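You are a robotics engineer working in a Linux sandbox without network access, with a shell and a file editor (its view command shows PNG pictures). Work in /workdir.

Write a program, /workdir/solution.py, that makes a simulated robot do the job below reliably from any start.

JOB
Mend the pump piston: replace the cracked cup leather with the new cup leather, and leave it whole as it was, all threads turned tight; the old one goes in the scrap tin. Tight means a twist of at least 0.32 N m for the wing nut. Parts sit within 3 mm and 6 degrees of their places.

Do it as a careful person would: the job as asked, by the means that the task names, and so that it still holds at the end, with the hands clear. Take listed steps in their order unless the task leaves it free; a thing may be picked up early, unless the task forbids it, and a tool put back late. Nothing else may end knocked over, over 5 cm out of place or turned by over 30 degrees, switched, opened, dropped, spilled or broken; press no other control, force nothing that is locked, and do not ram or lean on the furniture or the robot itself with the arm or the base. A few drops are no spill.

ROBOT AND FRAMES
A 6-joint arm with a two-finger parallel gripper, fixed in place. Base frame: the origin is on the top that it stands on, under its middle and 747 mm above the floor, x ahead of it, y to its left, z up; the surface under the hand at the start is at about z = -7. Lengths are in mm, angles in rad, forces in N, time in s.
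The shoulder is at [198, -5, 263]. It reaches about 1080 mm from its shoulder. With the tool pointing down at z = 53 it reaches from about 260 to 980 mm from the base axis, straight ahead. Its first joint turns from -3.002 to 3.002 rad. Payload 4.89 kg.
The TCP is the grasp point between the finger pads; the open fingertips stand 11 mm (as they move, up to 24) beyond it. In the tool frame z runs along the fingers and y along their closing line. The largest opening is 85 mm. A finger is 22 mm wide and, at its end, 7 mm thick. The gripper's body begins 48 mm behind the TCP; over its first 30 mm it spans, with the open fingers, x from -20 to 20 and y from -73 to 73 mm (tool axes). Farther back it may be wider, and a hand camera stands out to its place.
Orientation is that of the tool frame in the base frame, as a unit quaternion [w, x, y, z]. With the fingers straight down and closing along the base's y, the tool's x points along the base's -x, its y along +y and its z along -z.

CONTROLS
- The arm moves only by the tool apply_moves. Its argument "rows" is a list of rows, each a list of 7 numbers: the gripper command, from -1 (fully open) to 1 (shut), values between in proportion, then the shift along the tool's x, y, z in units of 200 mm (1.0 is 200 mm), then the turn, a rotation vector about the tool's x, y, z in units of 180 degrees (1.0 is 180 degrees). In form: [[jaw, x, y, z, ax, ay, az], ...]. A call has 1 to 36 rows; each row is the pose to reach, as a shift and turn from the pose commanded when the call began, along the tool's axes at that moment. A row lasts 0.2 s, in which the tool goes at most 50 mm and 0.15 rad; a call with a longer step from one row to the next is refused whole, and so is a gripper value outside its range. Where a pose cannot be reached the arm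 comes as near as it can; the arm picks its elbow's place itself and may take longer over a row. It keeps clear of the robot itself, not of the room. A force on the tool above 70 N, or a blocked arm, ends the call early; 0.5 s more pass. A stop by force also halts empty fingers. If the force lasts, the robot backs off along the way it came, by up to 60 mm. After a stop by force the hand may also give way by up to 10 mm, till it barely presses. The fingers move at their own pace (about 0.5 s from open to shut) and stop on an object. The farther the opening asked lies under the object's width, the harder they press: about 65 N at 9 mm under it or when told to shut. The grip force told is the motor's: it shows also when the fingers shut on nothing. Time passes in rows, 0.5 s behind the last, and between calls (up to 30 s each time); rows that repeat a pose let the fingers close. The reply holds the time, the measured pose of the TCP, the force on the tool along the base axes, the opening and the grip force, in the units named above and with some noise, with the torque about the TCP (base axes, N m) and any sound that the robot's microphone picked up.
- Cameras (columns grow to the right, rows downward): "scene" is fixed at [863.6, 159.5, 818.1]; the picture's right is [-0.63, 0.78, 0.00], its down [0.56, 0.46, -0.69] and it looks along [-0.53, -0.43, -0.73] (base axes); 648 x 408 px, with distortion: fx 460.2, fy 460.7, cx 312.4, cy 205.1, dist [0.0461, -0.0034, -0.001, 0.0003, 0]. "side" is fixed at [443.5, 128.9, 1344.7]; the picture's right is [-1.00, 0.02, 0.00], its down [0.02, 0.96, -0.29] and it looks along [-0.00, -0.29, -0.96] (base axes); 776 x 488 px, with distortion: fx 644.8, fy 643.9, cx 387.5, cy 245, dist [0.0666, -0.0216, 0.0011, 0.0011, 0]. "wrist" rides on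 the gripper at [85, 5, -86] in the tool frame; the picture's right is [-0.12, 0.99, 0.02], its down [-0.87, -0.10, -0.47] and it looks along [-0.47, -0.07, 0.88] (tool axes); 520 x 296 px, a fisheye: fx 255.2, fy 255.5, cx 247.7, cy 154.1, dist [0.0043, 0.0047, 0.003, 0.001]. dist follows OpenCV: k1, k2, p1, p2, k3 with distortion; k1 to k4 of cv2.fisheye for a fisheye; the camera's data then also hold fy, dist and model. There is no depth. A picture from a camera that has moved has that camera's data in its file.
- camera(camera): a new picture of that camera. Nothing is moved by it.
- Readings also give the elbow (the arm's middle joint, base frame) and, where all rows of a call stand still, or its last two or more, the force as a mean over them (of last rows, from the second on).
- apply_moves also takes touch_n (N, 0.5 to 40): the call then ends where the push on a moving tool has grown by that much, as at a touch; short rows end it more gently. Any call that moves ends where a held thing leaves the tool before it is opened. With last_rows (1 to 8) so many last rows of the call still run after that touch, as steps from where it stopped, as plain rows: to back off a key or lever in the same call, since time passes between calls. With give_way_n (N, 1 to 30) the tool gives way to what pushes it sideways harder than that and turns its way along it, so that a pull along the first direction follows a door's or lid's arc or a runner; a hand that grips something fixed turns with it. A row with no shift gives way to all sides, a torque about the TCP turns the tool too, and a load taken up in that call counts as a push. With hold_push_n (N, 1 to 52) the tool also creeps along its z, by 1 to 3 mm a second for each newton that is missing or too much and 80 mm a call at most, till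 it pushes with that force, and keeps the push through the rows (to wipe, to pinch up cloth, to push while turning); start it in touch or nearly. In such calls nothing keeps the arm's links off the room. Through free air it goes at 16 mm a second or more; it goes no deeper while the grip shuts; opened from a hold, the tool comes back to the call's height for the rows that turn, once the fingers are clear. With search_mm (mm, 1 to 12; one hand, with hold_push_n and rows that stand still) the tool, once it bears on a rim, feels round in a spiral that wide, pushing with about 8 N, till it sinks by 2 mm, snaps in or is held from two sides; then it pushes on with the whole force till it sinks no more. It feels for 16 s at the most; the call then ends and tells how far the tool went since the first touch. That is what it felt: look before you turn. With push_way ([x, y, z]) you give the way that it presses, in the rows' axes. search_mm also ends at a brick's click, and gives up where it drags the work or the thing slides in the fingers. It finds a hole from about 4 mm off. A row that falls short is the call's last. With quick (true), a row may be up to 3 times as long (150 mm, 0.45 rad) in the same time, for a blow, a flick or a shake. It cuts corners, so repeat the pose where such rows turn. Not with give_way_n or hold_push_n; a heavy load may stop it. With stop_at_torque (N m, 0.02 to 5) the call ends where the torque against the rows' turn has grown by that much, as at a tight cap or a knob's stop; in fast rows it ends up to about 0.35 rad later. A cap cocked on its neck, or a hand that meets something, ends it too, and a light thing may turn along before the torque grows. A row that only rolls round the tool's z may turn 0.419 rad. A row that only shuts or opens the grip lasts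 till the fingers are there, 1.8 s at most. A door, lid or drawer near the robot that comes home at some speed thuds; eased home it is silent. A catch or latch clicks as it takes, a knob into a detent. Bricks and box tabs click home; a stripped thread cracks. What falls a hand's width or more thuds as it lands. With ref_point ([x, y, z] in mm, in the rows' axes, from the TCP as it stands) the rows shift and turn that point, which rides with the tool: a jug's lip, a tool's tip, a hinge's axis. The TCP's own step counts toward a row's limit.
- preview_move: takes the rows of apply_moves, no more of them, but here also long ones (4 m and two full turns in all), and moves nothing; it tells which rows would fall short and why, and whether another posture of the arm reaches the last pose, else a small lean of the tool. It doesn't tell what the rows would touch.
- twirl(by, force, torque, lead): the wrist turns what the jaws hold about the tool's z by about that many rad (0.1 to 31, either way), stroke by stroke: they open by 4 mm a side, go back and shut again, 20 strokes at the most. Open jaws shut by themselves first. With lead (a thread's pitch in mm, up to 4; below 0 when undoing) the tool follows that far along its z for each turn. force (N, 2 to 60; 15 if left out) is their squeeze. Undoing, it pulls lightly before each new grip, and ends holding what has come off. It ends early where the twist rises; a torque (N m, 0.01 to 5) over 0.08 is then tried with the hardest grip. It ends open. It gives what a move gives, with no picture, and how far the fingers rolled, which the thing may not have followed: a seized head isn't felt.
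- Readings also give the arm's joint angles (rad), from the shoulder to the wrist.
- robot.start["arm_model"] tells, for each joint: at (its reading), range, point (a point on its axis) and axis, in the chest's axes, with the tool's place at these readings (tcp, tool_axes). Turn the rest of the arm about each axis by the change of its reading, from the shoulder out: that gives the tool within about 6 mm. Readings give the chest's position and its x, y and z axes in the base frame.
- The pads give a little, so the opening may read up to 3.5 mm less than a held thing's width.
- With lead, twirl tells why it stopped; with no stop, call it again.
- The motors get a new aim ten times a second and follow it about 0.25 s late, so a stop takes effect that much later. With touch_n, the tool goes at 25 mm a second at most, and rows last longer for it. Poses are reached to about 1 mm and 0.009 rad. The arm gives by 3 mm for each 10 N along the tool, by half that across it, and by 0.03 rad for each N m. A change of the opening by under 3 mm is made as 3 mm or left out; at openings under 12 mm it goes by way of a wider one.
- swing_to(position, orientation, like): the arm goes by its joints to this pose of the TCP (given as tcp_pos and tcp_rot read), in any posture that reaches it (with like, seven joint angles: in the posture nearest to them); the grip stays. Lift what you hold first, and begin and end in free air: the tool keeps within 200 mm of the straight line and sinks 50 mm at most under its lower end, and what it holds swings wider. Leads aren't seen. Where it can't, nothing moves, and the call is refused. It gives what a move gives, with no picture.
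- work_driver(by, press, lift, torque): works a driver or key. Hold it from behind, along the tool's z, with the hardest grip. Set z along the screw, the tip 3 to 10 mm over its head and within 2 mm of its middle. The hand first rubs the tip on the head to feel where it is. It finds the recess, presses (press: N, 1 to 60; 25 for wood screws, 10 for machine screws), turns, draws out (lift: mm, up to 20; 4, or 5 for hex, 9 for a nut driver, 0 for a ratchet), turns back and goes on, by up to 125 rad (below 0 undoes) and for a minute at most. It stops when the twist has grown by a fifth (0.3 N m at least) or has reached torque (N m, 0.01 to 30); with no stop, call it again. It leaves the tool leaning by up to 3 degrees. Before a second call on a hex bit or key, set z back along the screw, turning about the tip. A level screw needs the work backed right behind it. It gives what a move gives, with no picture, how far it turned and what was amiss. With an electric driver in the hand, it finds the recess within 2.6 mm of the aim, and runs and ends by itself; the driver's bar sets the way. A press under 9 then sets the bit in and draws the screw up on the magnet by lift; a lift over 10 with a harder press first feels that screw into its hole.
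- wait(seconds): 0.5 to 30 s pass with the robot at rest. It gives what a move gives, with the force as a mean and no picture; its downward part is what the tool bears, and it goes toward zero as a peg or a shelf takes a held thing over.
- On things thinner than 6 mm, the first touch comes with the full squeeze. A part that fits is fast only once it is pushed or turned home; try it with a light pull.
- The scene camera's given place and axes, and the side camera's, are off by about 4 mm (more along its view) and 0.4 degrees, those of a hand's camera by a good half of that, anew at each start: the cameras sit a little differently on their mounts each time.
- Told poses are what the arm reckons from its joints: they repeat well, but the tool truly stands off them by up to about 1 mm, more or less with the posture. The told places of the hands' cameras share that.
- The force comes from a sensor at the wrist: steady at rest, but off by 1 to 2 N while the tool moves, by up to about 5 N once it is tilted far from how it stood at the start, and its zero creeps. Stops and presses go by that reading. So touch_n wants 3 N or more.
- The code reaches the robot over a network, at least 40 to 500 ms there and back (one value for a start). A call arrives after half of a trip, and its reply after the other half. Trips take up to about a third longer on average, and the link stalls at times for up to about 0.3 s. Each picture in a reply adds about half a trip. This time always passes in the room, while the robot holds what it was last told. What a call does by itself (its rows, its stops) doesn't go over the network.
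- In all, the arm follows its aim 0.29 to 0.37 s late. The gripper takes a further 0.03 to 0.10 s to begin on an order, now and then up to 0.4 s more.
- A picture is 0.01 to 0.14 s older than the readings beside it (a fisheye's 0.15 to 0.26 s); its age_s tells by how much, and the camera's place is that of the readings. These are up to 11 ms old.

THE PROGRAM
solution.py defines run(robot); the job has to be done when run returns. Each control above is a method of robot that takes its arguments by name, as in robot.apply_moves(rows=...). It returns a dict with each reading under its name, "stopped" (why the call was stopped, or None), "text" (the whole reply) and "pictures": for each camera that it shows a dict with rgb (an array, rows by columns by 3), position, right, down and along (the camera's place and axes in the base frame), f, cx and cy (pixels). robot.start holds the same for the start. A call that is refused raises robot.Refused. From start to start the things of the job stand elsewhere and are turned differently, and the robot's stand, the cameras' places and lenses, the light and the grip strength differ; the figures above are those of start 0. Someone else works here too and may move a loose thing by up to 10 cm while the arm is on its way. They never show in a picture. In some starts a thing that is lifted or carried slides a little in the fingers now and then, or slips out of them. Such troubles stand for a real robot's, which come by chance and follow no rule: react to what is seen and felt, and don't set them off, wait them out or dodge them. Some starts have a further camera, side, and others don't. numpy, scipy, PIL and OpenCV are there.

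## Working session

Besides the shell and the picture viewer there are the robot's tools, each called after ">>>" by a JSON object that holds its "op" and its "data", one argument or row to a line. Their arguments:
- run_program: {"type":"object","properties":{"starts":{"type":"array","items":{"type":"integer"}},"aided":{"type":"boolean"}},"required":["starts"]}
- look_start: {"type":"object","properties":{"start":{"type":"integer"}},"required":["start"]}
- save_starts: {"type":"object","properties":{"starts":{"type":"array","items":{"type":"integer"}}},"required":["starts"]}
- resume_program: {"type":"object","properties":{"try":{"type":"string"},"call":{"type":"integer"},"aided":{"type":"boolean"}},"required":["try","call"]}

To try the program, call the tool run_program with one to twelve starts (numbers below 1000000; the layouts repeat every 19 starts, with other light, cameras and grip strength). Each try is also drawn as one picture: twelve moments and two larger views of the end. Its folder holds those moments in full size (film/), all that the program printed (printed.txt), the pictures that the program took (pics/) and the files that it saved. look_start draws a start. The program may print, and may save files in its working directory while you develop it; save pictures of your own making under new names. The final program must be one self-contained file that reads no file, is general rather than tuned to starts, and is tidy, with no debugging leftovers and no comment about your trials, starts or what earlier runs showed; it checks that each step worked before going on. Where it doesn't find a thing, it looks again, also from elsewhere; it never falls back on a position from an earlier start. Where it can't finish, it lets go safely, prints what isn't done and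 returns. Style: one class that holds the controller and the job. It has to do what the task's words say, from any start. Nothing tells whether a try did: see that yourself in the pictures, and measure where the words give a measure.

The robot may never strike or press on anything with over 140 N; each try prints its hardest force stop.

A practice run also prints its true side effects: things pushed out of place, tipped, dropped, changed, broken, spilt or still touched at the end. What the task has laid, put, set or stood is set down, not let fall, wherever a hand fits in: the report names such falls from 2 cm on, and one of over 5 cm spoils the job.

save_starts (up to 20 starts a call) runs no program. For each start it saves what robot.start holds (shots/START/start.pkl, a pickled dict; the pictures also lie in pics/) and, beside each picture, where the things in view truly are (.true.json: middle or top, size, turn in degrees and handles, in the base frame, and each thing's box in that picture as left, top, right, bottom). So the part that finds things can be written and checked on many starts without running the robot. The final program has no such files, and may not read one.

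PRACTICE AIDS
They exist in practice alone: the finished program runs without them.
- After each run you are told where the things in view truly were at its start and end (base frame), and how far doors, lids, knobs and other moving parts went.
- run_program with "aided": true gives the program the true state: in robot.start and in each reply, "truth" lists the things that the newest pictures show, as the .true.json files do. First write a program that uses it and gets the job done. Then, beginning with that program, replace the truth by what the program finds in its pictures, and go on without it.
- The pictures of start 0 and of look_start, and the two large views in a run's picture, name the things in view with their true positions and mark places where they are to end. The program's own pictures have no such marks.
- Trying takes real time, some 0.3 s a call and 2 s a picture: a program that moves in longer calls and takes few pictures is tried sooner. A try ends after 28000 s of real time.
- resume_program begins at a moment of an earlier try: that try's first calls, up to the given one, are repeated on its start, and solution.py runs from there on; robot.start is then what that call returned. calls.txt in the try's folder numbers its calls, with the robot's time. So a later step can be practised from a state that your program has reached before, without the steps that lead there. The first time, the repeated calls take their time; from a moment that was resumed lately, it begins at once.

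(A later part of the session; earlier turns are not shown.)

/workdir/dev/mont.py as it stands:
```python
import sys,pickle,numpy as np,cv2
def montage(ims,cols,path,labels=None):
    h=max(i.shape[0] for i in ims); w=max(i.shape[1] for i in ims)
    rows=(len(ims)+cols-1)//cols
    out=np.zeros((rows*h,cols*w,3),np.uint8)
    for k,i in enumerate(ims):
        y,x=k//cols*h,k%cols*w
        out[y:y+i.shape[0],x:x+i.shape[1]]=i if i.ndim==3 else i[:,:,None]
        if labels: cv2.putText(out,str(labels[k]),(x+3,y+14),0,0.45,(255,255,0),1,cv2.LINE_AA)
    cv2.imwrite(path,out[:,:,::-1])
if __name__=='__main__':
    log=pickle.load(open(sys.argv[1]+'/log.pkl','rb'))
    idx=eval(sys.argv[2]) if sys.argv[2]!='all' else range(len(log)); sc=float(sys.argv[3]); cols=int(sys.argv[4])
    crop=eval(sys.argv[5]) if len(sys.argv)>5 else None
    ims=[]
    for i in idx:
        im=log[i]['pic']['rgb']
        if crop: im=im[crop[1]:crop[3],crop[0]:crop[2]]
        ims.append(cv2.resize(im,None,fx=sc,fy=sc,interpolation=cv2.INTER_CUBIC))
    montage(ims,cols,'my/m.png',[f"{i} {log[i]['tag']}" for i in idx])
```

```bash
cd /workdir && sed -n '421,$p' dev/job.py; cat dev/wrap.py; cat dev/res.py; cat dev/tr.sh
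```

```text
        def cost(way):
            left = abs(way.righting - np.clip(way.righting, *LEANS))
            return self.awkwardness(way.stop) + 2500 * bool(way.righting) + 500 * abs(way.righting) + 6000 * left

        ways = list(self.grips(name, at))
        if PARTS[name].either_way:
            ways += self.grips(name, turned_over(name, at))
        return min(ways, key=cost)

    def grip(self, name, at, goal):
        """Comes down round a part along the fingers' line and closes on it."""
        axes = tool_pose(goal).R
        rear = ((goal[:3] - part_points(name, at)) @ axes[:, 2]).max() + reach_of_tips(self.span(name))
        self.travel(goal - np.r_[axes[:, 2] * (rear + 4), 0, 0], width=self.span(name) + 18)
        if self.go(goal, touch_n=8, rest=1) and np.linalg.norm((self.aim - goal)[:3]) > 3:
            raise RuntimeError(f'the fingers met something over the {name}')
        self.close(name, at)

    def grip_on_rod(self, name, at, yaw):
        self.travel(self.over_rod(self.aim[2], yaw))
        self.go(rest=2)
        zero = self.push()
        self.grip(name, at, self.over_rod(at.p[2] + PARTS[name].tips + reach_of_tips(self.span(name) - 2), yaw))
        self.held.zero = zero

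    def close(self, name, at):
        self.go(self.span(name) - PARTS[name].squeeze, rest=2)
        local = relative(self.tool(), at)
        local.p[1] = 0.
        if PARTS[name].soft:
            local.R = rot([0, np.arctan2(local.R[0, 2], local.R[2, 2]), 0])
            local.s = self.jig.s * np.array([1, self.reading['gripper_width'] / self.span(name), 1])
        self.held = Bag(name=name, at=local)
        self.lying.pop(name, None)
        log('closed', name, local)
        self.check_grip()

    def gripping(self):
        part = PARTS[self.held.name]
        under = self.span(self.held.name) - self.reading['gripper_width']
        return -4 < under < part.squeeze - 1.2 and self.reading['finger_force'] > 3

    def check_grip(self):
        if not self.gripping():
            raise RuntimeError(f'the {self.held.name} is not in the fingers')

    def see_held(self):
        """Measures how the part sits in the fingers; gives the picture with the part masked out."""
        self.check_grip()
        view, tool, shape = self.look(), self.tool(), part_shape(self.held.name)
        start = compose(tool, self.held.at)
        slack = [1.5, .3, 1, .01, .03, .03 * (self.held.name == NUT), 0]
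        at = fit([view], shape, start, slack, tool.R, reaches=(3, 2, 1.5, 1.5))
        tipped = [compose(tool, pose(self.held.at.p, rot([0, a, 0]) @ self.held.at.R, start.s))
                  for a in np.linspace(-.6, .6, 13)]
        for guess in scan([view], shape, tipped, 15, 1., 2, tool.R[:, [0, 2, 1]]):
            slid = fit([view], shape, guess, slack, tool.R, reaches=(3, 2, 1.5, 1.5))
            if slid.score > max(at.score + .08, .4):
                log('SLID', at.score, slid.score)
                at = slid
        log('held', self.held.name, relative(tool, at), at.score, relative(tool, at).p - self.held.at.p)
        self.held.at = relative(tool, at)
        mask_hull(view, part_points(self.held.name, at))
        return view

    def righting(self):
        """The lean of the hand that sets the held part upright, or as nearly so as the hand can lean."""
        axis = self.held.at.R[:, 2]
        lean = (np.arctan2(axis[0], -axis[2]) + 2) % (2 * np.pi) - 2
        return np.clip(lean, *LEANS) if abs(lean) > .03 else 0.

    def carrying(self, foot, yaw):
        """The stop at which the held part, set upright, has its foot at a point."""
        name = self.held.name
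        stop = np.array([0, 0, 0, yaw, self.righting()])
        at = compose(tool_pose(stop), self.held.at)
        stop[:3] = foot - [*at.p[:2], part_points(name, at)[:, 2].min()]
        return stop

    def release(self, extra=14.):
        name, at = self.held.name, compose(self.tool(), self.held.at)
        self.go(self.span(name) + extra, rest=1)
        self.held = None
        return at

    def set_down(self, spot, yaw, extra=14.):
        """Lowers the held part till it stands, and lets go unless it met something well over the spot."""
        name = self.held.name
        self.travel(self.carrying(spot + 45 * UP, yaw))
        self.see_held()
        goal = self.carrying(spot, yaw)
        room = place(tool_pose(goal), HAND)[:, 2].min() - spot[2] - 4
        touched = self.go(moved(goal, 40), moved(goal, -min(room, 10)), touch_n=4)
        log('set down', name, touched, self.aim[2] - goal[2], room, goal[4])
        if self.aim[2] - goal[2] > 3.5 + 8 * abs(goal[4]) if touched else room > 10:
            self.rise(goal[2] + 50)
            return False
        self.lying[name] = self.release(extra)
        self.rise(spot[2] + 90)
        return True

    def park(self):
        """Stands the held part on a free place of the bench."""
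        for _ in range(4):
            spot = self.free_place()
            self.blocked.append(spot)
            if self.set_down(spot, self.best_yaw(spot, lean=self.righting())):
                self.blocked.pop()
                return
        raise RuntimeError(f'there is no free place for the {self.held.name}')

    def pick_up(self, name):
        """Takes a part up from the bench; one that has fallen over or lies awkwardly is stood on a free place first."""
        for _ in range(5):
            way = self.best_grip(name, self.find_part(name))
            log('grip', name, way.stop, way.righting, self.crowding(way.stop))
            self.grip(name, way.at, way.stop)
            self.go(self.aim - np.r_[45 * self.told.R[:, 2], 0, 0], pace=20)
            self.check_grip()
            if not way.righting:
                return
            self.fallen.add(name)
            self.park()
        raise RuntimeError(f'the {name} could not be stood up')

    # ------------------------------------------------------------ the rod

    def clear_rod(self):
        """Draws the held part up off the rod."""
        foot = compose(self.tool(), self.held.at).p[2]
        if self.go(moved(self.aim, max(0., self.level(ROD_TOP) + 14 - foot)), touch_n=11):
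            raise RuntimeError(f'the {self.held.name} binds on the rod')
        self.check_grip()
        self.stack.remove(self.held.name)

    def over_rod_end(self, yaw):
        """Brings the held part over the rod and looks at both; gives the stop that sets its foot on the rod's end."""
        for _ in range(3):
            self.travel(self.carrying(place(self.jig, ROD_TOP * UP) + 14 * UP, yaw))
            jig = self.track_jig([self.see_held()], self.stack)
            shift = np.linalg.norm(jig.p - self.jig.p)
            log('over rod', jig.score, jig.p - self.jig.p)
            if jig.score < .3:
                break
            if shift < 1.5:
                return self.carrying(place(self.jig, ROD_TOP * UP), yaw)
            self.jig = jig
        raise RuntimeError('the jig is not where it was')

    def put_on(self):
        """Feels the held part's hole on to the rod, slides it down to its seat and lets go."""
        name, yaw = self.held.name, self.best_yaw(self.jig.p)
        for radius in (0., 0., .9, 1.8):
            aimed = self.over_rod_end(yaw)
            self.go(moved(aimed, 12), pace=6)
            for angle in np.linspace(0, 2 * np.pi, 1 + int(6 * radius), endpoint=False):
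                goal = aimed + np.r_[rot((yaw + angle) * UP) @ [radius, 0, 0], 0, 0]
                seat = moved(goal, self.level(PARTS[name].seat) - self.level(ROD_TOP))
                self.go(moved(self.aim, goal[2] + 4 - self.aim[2]), moved(goal, 4), pace=6, rest=1)
                self.go(moved(goal, -8), pace=2, touch_n=4)
                for force in (6, 9, 12):
                    if seat[2] + 4 < self.aim[2] < goal[2] - 3.5:
                        self.go(moved(seat, -6), touch_n=force)
                log('slid', name, radius, angle, self.aim[2] - goal[2], self.aim[2] - seat[2])
                if self.aim[2] < seat[2] + 4:
                    self.release()
                    return
        raise RuntimeError(f'the {name} does not go on to the rod')

    # ------------------------------------------------------------ the wing nut

    def see_nut(self):
        nut = self.see_jig(NUT)
        if NUT not in self.stack:
            raise RuntimeError('the wing nut is not on the rod')
        return nut

    def nut_yaw(self, axis, highest):
        """The greatest yaw, up to so far from the middle of the wrist's range, that lays the tool's x along an axis."""
        top = self.wrist_zero(self.jig.p) + highest
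        return top - (top - heading(axis)) % np.pi

    def bear_on_nut(self, nut, highest):
        """Sets the fingertips on the nut's hub, shuts them on its wings and holds the jig down through them.

        Where the hub is felt also tells how high the camera sits on the hand.
        """
        hub = nut.p[2] + HUB_TOP * self.jig.s
        goal = self.over_rod(hub + reach_of_tips(13.), self.nut_yaw(nut.R[:, 0], highest))
        self.travel(moved(goal, 25), width=13.)
        touched = self.go(moved(goal, 8), touch_n=5) or self.go(moved(goal, -10), pace=2, touch_n=4)
        self.go(rest=2)
        error = self.tool().p[2] - goal[2]
        log('felt', touched, error)
        if not touched or abs(error) > 8:
            raise RuntimeError("the wing nut's hub was not felt where it was seen")
        self.jig.p[2] += error
        self.shift_mount(np.array([0, 0, -error, 0, 0, 0]))
        self.go(0., rest=2)
        if not 3.5 < self.reading['gripper_width'] < 9:
            raise RuntimeError('the wings are not between the fingers')
        self.go(pressed(self.aim, HOLD_DOWN), pace=4, rest=2)

    def leave_nut(self):
        self.go(14., self.aim, pressed(self.aim, -HOLD_DOWN), pace=4)
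        self.rise(self.level(ROD_TOP) + 55)

    def loosen(self, _):
        """Turns the nut back, with the jig held down, till it runs freely."""
        self.bear_on_nut(self.see_nut(), 1.)
        zero, free = self.twist(), 0
        for _ in range(10):
            self.go(screwed(self.aim, .04), screwed(self.aim, .08), rest=2)
            free = free + 1 if zero - self.twist() < .16 else 0
            if free == 3:
                break
        self.leave_nut()
        if not free:
            raise RuntimeError('the wing nut does not come loose')

    def regrip(self, stop, turn):
        """Lets go of the wings' ends at a stop and takes them again after a turn."""
        self.go(stop, self.span(NUT) + 12, moved(stop, turn=turn), moved(stop, turn=turn), self.width)
        self.check_grip()

    def nut_holds(self):
        """Pulls lightly at the held nut, and tells whether its thread keeps it on the rod."""
        start = self.aim
        self.go(moved(start, 2.5), rest=3)
        pull = self.held.zero - self.push()
        log('pull', pull, start[2])
        if pull > 2.8:
            self.go(start)
        return pull > 2.8

    def unscrew(self, nut):
        """Turns the loose nut off by the ends of its wings."""
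        self.grip_on_rod(NUT, nut, self.nut_yaw(nut.R[:, 1], .5))
        end = self.wrist_zero(self.jig.p) + ROLL_LIMIT - .1
        for _ in range(26):
            if self.go(screwed(self.aim, end - self.aim[3]), stop_at_torque=.3):
                raise RuntimeError('the wing nut binds')
            if compose(self.tool(), self.held.at).p[2] > self.level(ROD_TOP) - 5 and not self.nut_holds():
                self.clear_rod()
                return
            self.regrip(self.aim, -np.pi)
        raise RuntimeError('the wing nut does not come off')

    def start_nut(self):
        """Sets the held nut on the rod's end, turns it till its thread has taken and lets go."""
        first = self.wrist_zero(self.jig.p) + ROLL_LIMIT - .1
        for _ in range(5):
            goal = self.over_rod_end(first)
            self.go(moved(goal, 12), moved(goal, 4), pace=6, rest=3)
            self.held.zero = self.push()
            touched = self.go(moved(goal, -8), pace=2, touch_n=3)
            log('nut touch', touched, self.aim[2] - goal[2])
            foot = place(self.jig, ROD_TOP * UP) + (self.aim[2] - goal[2] - 1.5) * UP
            turns = np.linspace(0, -2 * ROLL_LIMIT + .2, 42)
            if self.go(*[self.carrying(foot + a * PITCH / (2 * np.pi) * UP, first + a) for a in turns],
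                       stop_at_torque=.25):
                self.go(*[self.carrying(foot, yaw) for yaw in np.linspace(self.aim[3], first, 42)])
                continue
            self.go(moved(self.aim, 1.5))
            if self.nut_holds():
                self.release()
                return
        raise RuntimeError("the wing nut's thread does not take")

    def run_down(self, nut, way):
        """Turns the nut this far down the rod under a light push; tells whether it ran freely."""
        self.grip_on_rod(NUT, nut, self.nut_yaw(nut.R[:, 1], ROLL_LIMIT))
        end, left = self.wrist_zero(self.jig.p) - .5, 2 * np.pi * way / PITCH
        while True:
            here, turn = self.aim, min(left, max(self.aim[3] - end, 0.))
            strokes = [screwed(pressed(here, 14), -a) for a in np.linspace(0, turn, 2 + int(turn / .2))]
            bound = self.go(*strokes, stop_at_torque=.15)
            left -= turn
            if bound or left < .1:
                break
            self.regrip(screwed(here, -turn), np.pi)
        if not bound:
            self.go(screwed(here, -turn))
        self.release()
        return not bound

    def wrench(self, nut):
        """Turns the nut on, with the jig held down, as far as the wrist goes; tells whether it is tight then."""
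        self.bear_on_nut(nut, ROLL_LIMIT)
        end = self.wrist_zero(self.jig.p) - ROLL_LIMIT + .2
        zero, twist, best, stalled = self.twist(), 0., 0., 0.
        while twist < TWIST and stalled < .2 and self.aim[3] > end:
            step = np.clip((TWIST - twist) / 2.5, .04, .22)
            self.go(screwed(self.aim, -step / 2), screwed(self.aim, -step), rest=2)
            twist = self.twist() - zero
            if twist > best + .03 or best < .2:
                best, stalled = twist, 0.
            else:
                stalled += step
        self.leave_nut()
        log('tight', twist, best, stalled)
        if stalled >= .2 and best < TIGHT + .12:
            raise RuntimeError('the jig turns with the wing nut')
        return twist >= TWIST or stalled >= .2

    def tighten(self, _):
        """Runs the nut down on to the cage and turns it tight; one that binds high up is started afresh."""
        free, tight = True, False
        for _ in range(9):
            nut = self.see_nut()
            gap = nut.p[2] - self.level(PARTS[NUT].seat)
            log('gap', gap)
            if gap < 2.5 and tight:
                return
            if gap < 2.5:
                tight = self.wrench(nut)
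            elif free:
                free = self.run_down(nut, gap - 1.)
            else:
                self.unscrew(nut)
                self.start_nut()
                free = True
        raise RuntimeError('the wing nut does not come tight')

    # ------------------------------------------------------------ the job

    def take_off(self, name):
        """Takes the top part off the rod, or up from where it fell, and puts it aside or in the tin."""
        seen = self.see_jig(name)
        if name not in self.stack:
            self.pick_up(name)
        elif name == NUT:
            self.unscrew(seen)
        else:
            seat = pose(place(self.jig, PARTS[name].seat * UP), self.jig.R, self.jig.s)
            self.grip_on_rod(name, seat, self.best_yaw(self.jig.p))
            self.clear_rod()
        if name == 'old leather':
            self.scrap()
        else:
            self.park()

    def scrap(self):
        """Sets the held leather down in the middle of the tin, and checks that the tin is round it."""
        name = self.held.name
        self.see_tin()
        if not self.set_down(np.array([*self.tin.p[:2], self.jig.p[2] + 6]), self.tin_yaw(), extra=8.):
            raise RuntimeError('the leather met something over the tin')
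        self.see_tin()
        if np.linalg.norm((self.tin.p - self.lying[name].p)[:2]) > 40:
            raise RuntimeError('the leather is not in the tin')

    def refit(self, name):
        """Fetches a part and puts it on the rod, unless it is there."""
        if name not in self.stack:
            self.pick_up(name)
            if name == NUT:
                self.start_nut()
            else:
                self.put_on()
            self.see_jig(name)
        if name not in self.stack:
            raise RuntimeError(f'the {name} is not on the rod')

    def let_go(self):
        """Empties the hand safely and lifts it clear."""
        self.go(rest=2)
        if self.held and self.gripping():
            foot = compose(self.tool(), self.held.at).p
            if np.linalg.norm((foot - self.jig.p)[:2]) < 5 and foot[2] < self.level(ROD_TOP) - 2:
                self.go(moved(self.aim, -80), pace=3, touch_n=5)
                self.release()
            else:
                self.park()
        else:
            if self.held:
                self.fallen.add(self.held.name)
                self.lying[self.held.name] = pose([*self.aim[:2], self.jig.p[2]])
            self.held = None
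            self.go(min(85., max(self.width, self.reading['gripper_width'] + 8)))
        self.rise(ROD_TOP + 55)

    def attempt(self, step, name):
        """Does a step, afresh after each trouble; gives the last trouble, or None once the step has worked."""
        trouble = None
        for _ in range(6):
            try:
                if trouble:
                    self.let_go()
                    if name:
                        self.see_jig(name)
                step(name)
                return None
            except (RuntimeError, self.robot.Refused) as error:
                trouble = str(error) or 'a call was refused'
                log('TROUBLE', trouble, name)
        return trouble

    def run(self, first=0):
        steps = [('find the things', self.take_stock, None), ('loosen the wing nut', self.loosen, NUT)]
        steps += [(f'take the {name} off', self.take_off, name) for name in (NUT, 'valve cage', 'spreader')]
        steps += [('put the old leather in the scrap tin', self.take_off, 'old leather')]
        steps += [(f'put the {name} on', self.refit, name) for name in ('new leather', 'spreader', 'valve cage', NUT)]
        steps += [('tighten the wing nut', self.tighten, NUT)]
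        steps = steps[first:]
        while steps:
            log('STEP', 11 - len(steps), steps[0][0])
            trouble = self.attempt(*steps[0][1:])
            if trouble:
                print(f'Stopped: {trouble}. Not done: ' + '; '.join(step[0] for step in steps) + '.')
                break
            steps.pop(0)
        self.attempt(self.stand_clear, None)

    def stand_clear(self, _):
        self.let_go()
        self.rise(320.)


def run(robot):
    PistonJob(robot).run()


import pickle, traceback, time, copy
_S = Bag(n=0, truth={}, pics=[], calls=[], lines=[], job=None, last=None)
_N = {'old leather': 'cracked cup leather', 'new leather': 'cup leather', 'spreader': 'brass spreader'}
def _f(v):
    if isinstance(v, Bag) and hasattr(v, 'p'):
        return '<%s y%.1f t%.1f%s%s>' % (_f(v.p), np.degrees(heading(v.R[:, 0])), np.degrees(tilt(v)), ' s%.3f' % np.max(v.s) if hasattr(v, 's') else '', ' sc%.2f' % v.score if hasattr(v, 'score') else '')
    if isinstance(v, (np.ndarray, list, tuple)): return '[' + ' '.join(_f(x) for x in v) + ']'
    if isinstance(v, (float, np.floating)): return '%.2f' % v if abs(v) < 10 else '%.1f' % v
    return str(v)
def _t(n):
    t = _S.truth.get(_N.get(n, n))
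    return '' if not t else '%s %s z%s y%s t%s' % (n, _f([int(x) for x in t['centre'][:2]]), int(t['foot_top_z'][0]), int(t['yaw']), t['tilt'])
def log(*a):
    line = '#%d %s' % (_S.n, ' '.join(_f(x) for x in a))
    for x in a:
        if isinstance(x, str) and x in PARTS and _t(x): line += ' | ' + _t(x)
    if a[0] in ('see jig', 'measured', 'felt', 'tight'): line += ' | ' + _t('piston jig')
    if a[0] in ('tight', 'started', 'pull', 'felt'): line += ' | ' + _t('wing nut')
    if a[0].startswith('tin'): line += ' | ' + _t('scrap tin')
    _S.lines.append(line)
    if a[0] == 'STEP' or a[0] == 'TROUBLE':
        st = {k: v for k, v in vars(_S.job).items() if k not in ('robot', 'reading')}
        st['survey'] = [Bag(**{**vars(v), 'slopes': {}, 'rgb': v.rgb.astype(np.uint8), 'clear': v.clear > .5}) for v in st['survey']]
        if len(_S.lines) < 3000: pickle.dump(st, open('state_%d.pkl' % _S.n, 'wb'))
class _Spy:
    def __init__(s, r):
        s._r = r; s.start = r.start; s.Refused = r.Refused; s._note(r.start)
    def _note(s, o):
        if 'tcp_pos' in o: _S.last = o
        t = o.get('truth')
        for th in ((t['things'] if isinstance(t, dict) else t) if t else []):
            if 'centre' in th: _S.truth[th['name']] = th
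    def __getattr__(s, name):
        def call(**kw):
            o = getattr(s._r, name)(**kw); _S.n += 1; s._note(o); l = _S.last
            if name == 'camera':
                j = _S.job
                _S.pics.append(dict(tag=str(_S.n), n=_S.n, cam=kw['camera'], pic=o['pictures'][kw['camera']], tcp=l['tcp_pos'], rot=l['tcp_rot'], width=l['gripper_width'], truth=dict(_S.truth),
                                    mount=j.mount.copy(), jig=copy.deepcopy(j.jig), held=copy.deepcopy(j.held), stack=list(j.stack), by=[f.name for f in traceback.extract_stack()[-6:-1]]))
            else:
                w, x, y, z = o['tcp_rot']; R = Rotation.from_quat([x, y, z, w]).as_matrix()
                _S.lines.append('   %d t%.0f %s r%d p%s y%.1f j%.2f F%s T%s w%.1f g%.0f %s %s' % (_S.n, o['time_s'], traceback.extract_stack()[-4].name, len(kw.get('rows', [])), _f(o['tcp_pos']), np.degrees(heading(R[:, 1])) - 90, o['joint angles'][-1], _f(o.get('mean force', o['force'])), _f(o['wrist_torque']), o['gripper_width'], o['finger_force'], (o['stopped'] or '')[:50], ' '.join(x for x in o['text'].split('\n') if 'sound' in x or 'heard' in x or 'reach' in x)))
            return o
        return call
def run(robot):
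    t0 = time.process_time()
    try:
        _S.job = PistonJob(_Spy(robot))
        _dev(_S.job)
    except BaseException:
        _S.lines.append(traceback.format_exc()); print(traceback.format_exc()[-600:])
    finally:
        _S.lines.append('cpu %.0f' % (time.process_time() - t0))
        open('trace.txt', 'w').write('\n'.join(_S.lines) + '\n')
        pickle.dump(_S.pics, open('log.pkl', 'wb'))
def _dev(job):
    job.run()
def _load(job, run):
    import glob, re
    p = np.array(job.reading['tcp_pos'])
    st = pickle.load(open('/workdir/runs/%s.pkl' % run, 'rb'))
    for v in st['survey']:
        v.rgb = v.rgb.astype(np.float32); v.clear = v.clear.astype(np.float32)
    return st
def _pick(job, runs):
    sts = [_load(job, r) for r in runs]
    st = min(sts, key=lambda s: np.linalg.norm(s['jig'].p[:2] - np.array(job.reading['tcp_pos'][:2])))
    for k, v in st.items():
        if k not in ('aim', 'told', 'width'): setattr(job, k, v)
def _row(job, tag=''):
    n, j, c = _S.truth['wing nut'], _S.truth['piston jig'], _S.truth['valve cage']
    r = job.reading
    print(tag, 'y%.1f z%.1f F%.0f T%.2f w%.1f g%.0f | nut %s jig %s cage %s' % (np.degrees(heading(job.tool().R[:, 1])) - 90, r['tcp_pos'][2], job.push(), job.twist(), r['gripper_width'], r['finger_force'], n['yaw'], j['yaw'], c['yaw']))
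# usage: tr.sh run from to [all]
awk -v a=$2 -v b=$3 -v all=$4 '{n=$1; sub("#","",n); if (n+0>=a && n+0<=b && (all!="" || $0 ~ /^#/)) print}' /workdir/runs/*$1/trace.txt | sed -e 's/; the commanded pose is now[a-z ]*//' -e 's/stopped in row \([0-9]*\): the force on the tool changed by/touch\1/' -e 's/ s0\.9[0-9]*//' -e 's/ s1\.0[0-9]*//' | cut -c1-${W:-150}
```

```bash
cd /workdir && W=170 sh dev/tr.sh 027_start86 125 290; cat dev/dbg.py; cat dev/t14.py
```

```text
#125 STEP 5 put the old leather in the scrap tin
#129 see jig old leather True <[167.1 -487.6 -3.29] y152.7 t0.0 sc0.47> 0.47 191.9 115.4 [0.26 0.35 0.00] | old leather [168 -488] z83 y-27 t0 | piston jig [167 -489] z-3
#134 closed old leather <[0.03 0.00 26.8] y180.0 t180.0> | old leather [167 -487] z83 y-28 t0
#137 SLID 0.37 0.52
#137 held old leather <[6.35 0.04 18.6] y-180.0 t174.1> 0.52 [6.31 0.04 -8.19] | old leather [237 -750] z274 y-36 t0
#137 tin <[235.2 -748.5 18.7] y110.0 t0.0 sc0.87> | scrap tin [237 -748] z-3 y-74 t0
#139 held old leather <[6.57 0.03 18.6] y-180.0 t173.8> 0.51 [0.22 -0.01 -0.05] | old leather [229 -750] z37 y-36 t6
#140 set down old leather True 8.05 9.10 -0.11 | old leather [229 -751] z0 y-36 t6
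#141 TROUBLE the leather met something over the tin old leather | old leather [231 -750] z46 y-36 t0
#144 held old leather <[6.82 0.02 18.3] y-180.0 t174.0> 0.55 [0.26 -0.01 -0.24] | old leather [76 -750] z31 y-36 t6
#145 set down old leather True 9.79 8.88 -0.11 | old leather [76 -751] z-4 y-36 t6
#148 held old leather <[6.87 -0.05 18.5] y-180.0 t173.2> 0.37 [0.05 -0.06 0.17] | old leather [308 -393] z32 y-6 t6
#149 set down old leather True 9.93 9.05 -0.12 | old leather [308 -394] z-4 y-6 t6
#152 held old leather <[6.34 -0.09 18.1] y-180.0 t173.3> 0.38 [-0.53 -0.04 -0.39] | old leather [148 -333] z33 y-6 t6
#153 set down old leather True 7.25 8.64 -0.12 | old leather [149 -332] z-3 y-6 t3
#156 held old leather <[6.11 -0.16 18.1] y-180.0 t174.2> 0.42 [-0.23 -0.07 -0.02] | old leather [289 -613] z36 y-6 t3
#157 set down old leather True 6.35 8.69 -0.10 | old leather [289 -613] z-3 y-6 t2
#158 TROUBLE there is no free place for the old leather old leather | old leather [290 -612] z40 y-6 t4
#161 held old leather <[6.05 -0.11 18.3] y-180.0 t173.8> 0.37 [-0.06 0.05 0.14] | old leather [356 -309] z35 y24 t2
#162 TROUBLE stopped in row 2: the held thing left the tool| old leather [356 -307] z-3 y24 t0
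#170 see jig old leather False <[167.3 -487.3 -3.29] y152.9 t0.0 sc0.63> 0.46 179.4 247.9 [0.14 0.32 0.00] | old leather [356 -307] z-3 y24 t0 | piston jig [167 -488] z-3
#174 see jig old leather False <[167.0 -487.7 -3.29] y152.7 t0.0 sc0.66> 0.51 214.0 259.4 [-0.25 -0.37 0.00] | old leather [356 -307] z-3 y24 t0 | piston jig [167 -488] z
#178 see part old leather <[355.8 -305.9 -3.49] y-0.0 t1.4 sc0.57> True | old leather [356 -307] z-3 y24 t0
#178 grip old leather [355.8 -305.9 22.1 -0.18 0.00] 0.00 0.00 | old leather [356 -307] z-3 y24 t0
#181 closed old leather <[0.17 0.00 27.0] y180.0 t179.7> | old leather [357 -305] z-3 y24 t0
#184 held old leather <[-0.26 -0.10 26.7] y-180.0 t179.4> 0.66 [-0.42 -0.10 -0.28] | old leather [234 -748] z274 y54 t0
#184 tin <[237.2 -746.5 18.7] y110.0 t0.0 sc0.85> | scrap tin [237 -749] z-3 y-74 t0
#186 held old leather <[-0.29 -0.08 26.7] y-180.0 t179.8> 0.61 [-0.03 0.01 0.04] | old leather [237 -746] z48 y54 t0
#187 set down old leather True -2.09 17.8 0.00 | old leather [236 -746] z2 y54 t0
#191 tin <[239.2 -748.5 18.7] y110.0 t0.0 sc0.86> | scrap tin [237 -750] z-3 y-74 t0
#191 STEP 6 put the new leather on
#195 see part new leather <[309.4 -219.7 -3.48] y-0.0 t0.5 sc0.87> False | new leather [310 -220] z-3 y157 t0
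#195 grip new leather [309.4 -219.7 22.1 -2.01 0.00] 0.00 0.00 | new leather [310 -220] z-3 y157 t0
#198 closed new leather <[-0.78 0.00 26.6] y180.0 t179.9> | new leather [309 -219] z-2 y158 t0
#201 held new leather <[0.14 -0.03 26.6] y-180.0 t179.3> 0.52 [0.92 -0.03 0.01] | new leather [167 -487] z169 y158 t0
#201 over rod 0.66 [-0.28 -0.41 0.00]
#204 slid new leather 0.00 0.00 -3.37 65.9 | new leather [167 -488] z151 y158 t0
#206 held new leather <[-0.11 -0.08 26.2] y-180.0 t179.3> 0.51 [-0.24 -0.06 -0.40] | new leather [166 -487] z169 y158 t0
#206 over rod 0.65 [-0.31 -0.24 0.00]
#209 slid new leather 0.00 0.00 -2.97 66.3 | new leather [167 -488] z151 y158 t0
#211 held new leather <[0.10 -0.17 26.1] y-180.0 t179.4> 0.52 [0.20 -0.08 -0.06] | new leather [166 -487] z169 y158 t0
#211 over rod 0.65 [0.15 0.23 0.00]
#215 slid new leather 0.90 0.00 -71.7 -2.45 | new leather [167 -489] z83 y158 t0
#220 see jig new leather True <[166.6 -488.2 -3.29] y153.1 t0.0 sc0.66> 0.66 324.3 194.2 [-0.37 -0.57 0.00] | new leather [167 -489] z83 y158 t0 | piston jig [167 -488] z
#220 STEP 7 put the spreader on
#224 see part spreader <[336.4 -527.2 -2.20] y0.0 t0.5 sc0.75> False | spreader [337 -527] z-3 y-52 t0
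#224 grip spreader [336.4 -527.2 35.0 -0.71 0.00] 0.00 0.00 | spreader [337 -527] z-3 y-52 t0
#227 closed spreader <[-0.53 0.00 37.6] y139.4 t179.9> | spreader [337 -527] z-3 y-52 t0
#230 held spreader <[-1.05 -0.28 38.3] y139.4 t179.7> 0.59 [-0.52 -0.28 0.73] | spreader [166 -488] z167 y-52 t0
#230 over rod 0.70 [-0.76 0.08 0.00]
#234 slid spreader 0.00 0.00 -66.1 -0.22 | spreader [166 -488] z87 y-52 t0
#239 see jig spreader True <[166.2 -487.7 -3.29] y153.8 t0.0 sc0.61> 0.61 305.9 223.5 [-0.39 0.51 0.00] | spreader [166 -488] z87 y-52 t0 | piston jig [167 -488] z-3 y-27
#239 STEP 8 put the valve cage on
#243 see part valve cage <[246.8 -318.3 -2.88] y0.1 t0.0 sc0.76> True | valve cage [247 -319] z-3 y-27 t0
#243 grip valve cage [246.8 -318.3 27.5 -0.45 0.00] 0.00 0.00 | valve cage [247 -319] z-3 y-27 t0
#246 closed valve cage <[-0.16 0.00 30.6] y154.5 t179.8> | valve cage [247 -318] z-3 y-27 t1
#249 held valve cage <[-0.38 -0.08 30.9] y154.5 t179.4> 0.41 [-0.22 -0.08 0.36] | valve cage [166 -487] z167 y-27 t1
#249 over rod 0.64 [-0.39 -0.51 0.00]
#253 slid valve cage 0.00 0.00 -41.3 -0.78 | valve cage [166 -488] z113 y-27 t1
#258 see jig valve cage True <[166.1 -487.6 -3.29] y153.7 t0.0 sc0.55> 0.55 282.1 167.3 [-0.10 0.08 0.00] | valve cage [166 -488] z113 y-27 t0 | piston jig [167 -488] z-3
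#258 STEP 9 put the wing nut on
#262 see part wing nut <[107.2 -653.5 -2.77] y58.5 t0.0 sc0.53> False | wing nut [107 -654] z-3 y59 t0
#262 grip wing nut [107.2 -653.5 27.3 -0.55 0.00] 0.00 0.00 | wing nut [107 -654] z-3 y59 t0
#265 closed wing nut <[-1.27 0.00 29.8] y89.7 t179.7> | wing nut [170 -601] z-3 y55 t0
#265 TROUBLE the wing nut is not in the fingers wing nut | wing nut [170 -601] z-3 y55 t0
#272 see jig wing nut False <[166.4 -487.8 -3.29] y153.0 t0.0 sc0.55> 0.10 208.7 287.0 [0.26 -0.20 0.00] | wing nut [170 -601] z-3 y55 t0 | piston jig [167 -488] z-3 y-27
#276 see part wing nut <[106.1 -634.5 23.2] y92.6 t115.6 sc0.24> False | wing nut [170 -601] z-3 y55 t0
#289 see part wing nut <[169.3 -600.2 -2.61] y55.6 t1.0 sc0.53> False | wing nut [170 -601] z-3 y55 t0
#289 grip wing nut [169.3 -600.2 27.4 -3.74 0.00] 0.00 641.5 | wing nut [170 -601] z-3 y55 t0
import sys; sys.path.insert(0,'/workdir/dev')
import numpy as np,cv2
from mont import montage
import vis
from vis import *
def tool_of(e):
    w,x,y,z=e['rot']; return pose(e['tcp'],Rotation.from_quat([x,y,z,w]).as_matrix())
def V(e,mount=np.zeros(6)): return hand_view(e['pic'],tool_of(e),e['width'],mount)
def draw(view,items,zoom=3,half=None,centre=None,mask=False):
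    im=view.rgb.copy()
    if mask: im[view.clear<.5]+=[0,0,60]
    im=cv2.resize(im.clip(0,255).astype(np.uint8),None,fx=zoom,fy=zoom,interpolation=cv2.INTER_CUBIC)
    allp=[]
    for shape,at in items:
        pts=outline(view,shape,at)[:,:3]; px=(project(view,place(at,pts))+.5)*zoom-.5; allp.append(px)
        for q in px: cv2.circle(im,tuple(int(v) for v in np.round(q*16)),14,(0,255,255),-1,cv2.LINE_AA,4)
    if half:
        c=(project(view,np.array(centre,float))*zoom) if centre is not None else np.vstack(allp).mean(0)
        im=cv2.getRectSubPix(im,(int(2*half*zoom),int(2*half*zoom)),(int(c[0])+.5,int(c[1])+.5))
    return im
import pickle,glob
def run_log(name):
    return pickle.load(open(glob.glob(f'/workdir/runs/*{name}/log.pkl')[-1],'rb'))
def W(e): return V(e,e['mount'])
import sys; sys.path.insert(0,'/workdir/dev')
from dbg import *
L=run_log(sys.argv[1])
ims=[]
for e in L:
    if e['n'] in [int(a) for a in sys.argv[2:]]:
        v=W(e); h=e['held']; at=compose(v.tool,h.at)
        ims.append(np.vstack([draw(v,[],2.5,62,at.p+[0,0,12]),draw(v,[(part_shape(h.name),at)],2.5,62,at.p+[0,0,12])]))
cv2.imwrite('/tmp/a.png',np.hstack(ims)[...,::-1])
```

```bash
cd /workdir && W=170 sh dev/tr.sh 027_start88 110 240; ls runs | tail -20
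```

```text
#110 see jig old leather True <[252.5 -447.6 -2.36] y121.6 t0.0 sc0.49> 0.49 203.9 130.9 [-0.45 -0.20 0.00] | old leather [253 -448] z87 y-59 t0 | piston jig [253 -448] z
#115 closed old leather <[0.03 0.00 26.1] y180.0 t179.9> | old leather [253 -448] z87 y-59 t0
#118 SLID 0.34 0.58
#118 held old leather <[1.30 -0.09 26.8] y-180.0 t179.5> 0.58 [1.27 -0.09 0.70] | old leather [262 -686] z274 y82 t0
#118 tin <[265.1 -683.9 19.6] y90.0 t0.0 sc0.73> | scrap tin [262 -684] z-1 y-85 t0
#120 held old leather <[1.13 0.04 26.8] y-180.0 t179.6> 0.61 [-0.17 0.13 -0.01] | old leather [265 -684] z50 y82 t0
#121 set down old leather True -1.46 18.0 0.00 | old leather [265 -685] z4 y82 t0
#125 tin <[263.1 -681.9 19.6] y90.0 t0.0 sc0.75> | scrap tin [262 -684] z-1 y-85 t0
#125 STEP 6 put the new leather on
#129 see part new leather <[318.2 -197.0 7.36] y-0.1 t0.2 sc0.84> False | new leather [319 -198] z8 y150 t0
#129 grip new leather [318.2 -197.0 32.8 -1.83 0.00] 0.00 0.00 | new leather [319 -198] z8 y150 t0
#132 closed new leather <[-0.25 0.00 25.8] y180.0 t179.8> | new leather [318 -197] z8 y151 t0
#135 held new leather <[0.25 0.01 25.5] y-180.0 t179.2> 0.57 [0.50 0.01 -0.34] | new leather [252 -448] z173 y151 t0
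#135 over rod 0.68 [0.58 0.91 0.00]
#140 slid new leather 0.00 0.00 -71.5 -0.76 | new leather [253 -448] z87 y151 t0
#145 see jig new leather True <[252.9 -447.3 -2.36] y121.8 t0.0 sc0.69> 0.69 350.1 215.1 [0.44 0.27 0.00] | new leather [253 -448] z87 y151 t0 | piston jig [253 -448] z-1
#145 STEP 7 put the spreader on
#149 see part spreader <[382.3 -327.3 -0.63] y1.0 t0.0 sc0.89> False | spreader [382 -328] z-1 y-59 t0
#149 grip spreader [382.3 -327.3 36.4 -2.10 0.00] 0.00 0.00 | spreader [382 -328] z-1 y-59 t0
#152 closed spreader <[0.20 0.00 36.6] y58.6 t179.7> | spreader [382 -328] z-1 y-59 t0
#155 held spreader <[-0.47 -0.21 37.2] y58.6 t179.2> 0.81 [-0.67 -0.21 0.59] | spreader [253 -447] z171 y-59 t0
#155 over rod 0.70 [-0.05 0.28 0.00]
#159 slid spreader 0.00 0.00 -67.6 -0.43 | spreader [253 -448] z91 y-59 t0
#164 see jig spreader True <[253.0 -447.0 -2.36] y122.0 t0.0 sc0.66> 0.66 345.5 232.8 [0.12 0.33 0.00] | spreader [253 -447] z91 y-59 t0 | piston jig [253 -448] z-1 y-59 
#164 STEP 8 put the valve cage on
#168 see part valve cage <[117.9 -647.8 -1.97] y0.2 t0.0 sc0.73> True | valve cage [118 -648] z-1 y-59 t0
#168 grip valve cage [117.9 -647.8 28.3 -2.88 0.00] 0.00 0.00 | valve cage [118 -648] z-1 y-59 t0
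#171 closed valve cage <[-0.00 0.00 30.6] y14.5 t179.8> | valve cage [118 -648] z-1 y-59 t0
#172 TROUBLE stopped in row 3: the held thing left the tool| valve cage [111 -643] z-1 y-63 t0
#179 see jig valve cage False <[253.2 -447.2 -2.36] y121.6 t0.0 sc0.67> 0.54 278.0 339.6 [0.14 -0.27 0.00] | valve cage [111 -643] z-1 y-63 t0 | piston jig [253 -448] z-1
#183 see part valve cage <[111.2 -642.2 -1.75] y0.0 t0.2 sc0.73> True | valve cage [111 -643] z-1 y-63 t0
#183 grip valve cage [111.2 -642.2 28.5 -2.62 0.00] 0.00 0.00 | valve cage [111 -643] z-1 y-63 t0
#186 closed valve cage <[0.11 0.00 30.6] y29.8 t179.9> | valve cage [111 -643] z-1 y-63 t0
#189 held valve cage <[-0.05 -0.30 31.2] y29.8 t179.7> 0.75 [-0.16 -0.30 0.53] | valve cage [253 -447] z172 y-67 t0
#189 over rod 0.69 [0.12 0.01 0.00]
#193 slid valve cage 0.00 0.00 -42.0 -0.66 | valve cage [254 -448] z116 y-67 t0
#198 see jig valve cage True <[253.4 -447.2 -2.36] y121.3 t0.0 sc0.66> 0.66 376.9 252.3 [0.28 0.00 0.00] | valve cage [254 -448] z116 y-67 t0 | piston jig [253 -448] z-1 
#198 STEP 9 put the wing nut on
#202 see part wing nut <[112.4 -553.1 -1.29] y39.2 t0.0 sc0.67> False | wing nut [112 -554] z-1 y39 t0
#202 grip wing nut [112.4 -553.1 28.6 -0.89 0.00] 0.00 0.00 | wing nut [112 -554] z-1 y39 t0
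#205 closed wing nut <[0.29 0.00 30.4] y90.1 t179.9> | wing nut [178 -518] z-1 y34 t0
#205 TROUBLE the wing nut is not in the fingers wing nut | wing nut [178 -518] z-1 y34 t0
#212 see jig wing nut False <[253.3 -447.4 -2.36] y121.7 t0.0 sc0.61> 0.09 262.6 326.0 [-0.13 -0.13 0.00] | wing nut [178 -518] z-1 y34 t0 | piston jig [253 -448] z-1 y-5
#216 see part wing nut <[93.7 -574.3 10.2] y86.8 t118.3 sc0.17> False | wing nut [178 -518] z-1 y34 t0
#230 see part wing nut <[177.7 -517.1 -1.10] y33.5 t1.1 sc0.62> False | wing nut [178 -518] z-1 y34 t0
#230 grip wing nut [177.7 -517.1 28.8 -0.99 0.00] 0.00 5398.6 | wing nut [178 -518] z-1 y34 t0
#233 closed wing nut <[0.22 0.00 30.8] y89.8 t179.8> | wing nut [178 -518] z-1 y34 t0
#236 held wing nut <[0.76 -0.19 31.8] y90.4 t179.5> 0.62 [0.53 -0.19 1.03] | wing nut [253 -447] z169 y159 t0
#236 over rod 0.63 [0.41 -0.55 0.00]
#238 nut touch True -1.88
019_start88
019_start92
020_start78
020_start79
020_start81
020_start85
021_start79
022_start79
023_start85
024_start85
025_start79
026_start88
027_start79
027_start83
027_start85
027_start86
027_start87
027_start88
028_start83
029_start83
```

```bash
cd /workdir && grep -A1 "SLID" runs/0{18,19,20,27}*/trace.txt | grep -v "^--" | sed -e 's/runs\///; s/\/trace.txt//; s/ s0\.9[0-9]*//' | cut -c1-150 | paste - - | awk '{$6="";print}' | cut -c1-200; grep -h "left the tool" runs/0{16,17,18,19,20,27}*/trace.txt | grep -v TROUBLE | cut -c1-140
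```

```text
019_start92:#69 SLID 0.17 0.83 019_start92-#69  wing nut <[0.67 0.05 36.0] y89.9 t175.8> 0.83 [1.14 0.05 5.65] | wing nut [395 -26] z34 y-67 t0
020_start81:#119 SLID 0.35 0.47 020_start81-#119  old leather <[1.00 0.01 29.2] y-180.0 t179.8> 0.47 [0.86 0.01 2.25] | old leather [224 -669] z273 y6 t0
020_start81:#201 SLID 0.55 0.63 020_start81-#201  wing nut <[-1.09 0.15 34.5] y90.2 t177.7> 0.63 [-1.00 0.15 3.87] | wing nut [335 -464] z157 y-12 t0
027_start83:#107 SLID 0.78 0.90 027_start83-#107  spreader <[9.36 -0.08 30.0] y-175.4 t172.3> 0.90 [9.31 -0.08 -7.91] | spreader [449 -97] z41 y-172 t0
027_start83:#115 SLID 0.69 0.78 027_start83-#115  spreader <[12.4 0.07 27.7] y-175.2 t165.0> 0.78 [2.51 -0.10 -1.77] | spreader [577 -411] z33 y-173 t2
027_start83:#126 SLID 0.70 0.81 027_start83-#126  spreader <[15.8 0.31 25.6] y-174.9 t158.5> 0.81 [3.04 0.19 -2.04] | spreader [524 -26] z33 y-173 t2
027_start86:#137 SLID 0.37 0.52 027_start86-#137  old leather <[6.35 0.04 18.6] y-180.0 t174.1> 0.52 [6.31 0.04 -8.19] | old leather [237 -750] z274 y-36 t0
027_start88:#118 SLID 0.34 0.58 027_start88-#118  old leather <[1.30 -0.09 26.8] y-180.0 t179.5> 0.58 [1.27 -0.09 0.70] | old leather [262 -686] z274 y82 t0
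   62 t137 set_down r3 p[500.8 -42.9 41.2] y19.8 j-0.75 F[-0.40 0.10 2.10] T[0.04 -0.04 0.02] w32.5 g0 stopped in row 3: the held thing left
   104 t232 travel r11 p[394.7 -77.7 173.0] y-100.6 j1.12 F[0.50 0.20 0.20] T[-0.03 0.05 0.02] w25.2 g0 stopped in row 7: the held thing lef
   225 t472 screw_on r4 p[231.2 -491.5 163.6] y-18.2 j-1.18 F[-0.11 0.48 5.40] T[-0.02 -0.04 -0.09] w38.5 g11 stopped in row 4: the held thi
   324 t702 screw_on r9 p[229.0 -489.2 167.1] y-64.7 j-0.37 F[0.20 0.40 0.60] T[-0.05 -0.02 0.00] w34.6 g0 stopped in row 7: the held thing 
   425 t935 screw_on r4 p[228.6 -487.3 166.7] y-19.8 j-1.15 F[-0.74 1.24 10.7] T[-0.06 0.06 -0.22] w33.9 g5 stopped in row 4: the held thing
   72 t160 travel r18 p[500.5 -43.2 69.7] y19.9 j-0.75 F[0.10 0.00 0.40] T[0.00 0.02 0.03] w32.5 g0 stopped in row 18: the held thing left t
   103 t209 clear_rod r3 p[166.8 -487.8 152.5] y-31.5 j-1.08 F[-0.40 -0.40 -0.10] T[0.05 -0.05 0.00] w36.4 g0 stopped in row 2: the held thi
   162 t316 set_down r3 p[356.7 -307.5 35.6] y-99.8 j0.66 F[-0.90 -0.40 0.30] T[0.06 -0.12 0.01] w43.2 g0 stopped in row 2: the held thing l
   172 t362 pick_up r3 p[117.9 -647.3 74.1] y-165.3 j1.20 F[-0.70 0.10 -0.10] T[-0.03 -0.09 -0.04] w25.9 g0 stopped in row 3: the held thinggrep: runs/016*/trace.txt: No such file or directory
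grep: runs/017*/trace.txt: No such file or directory
```

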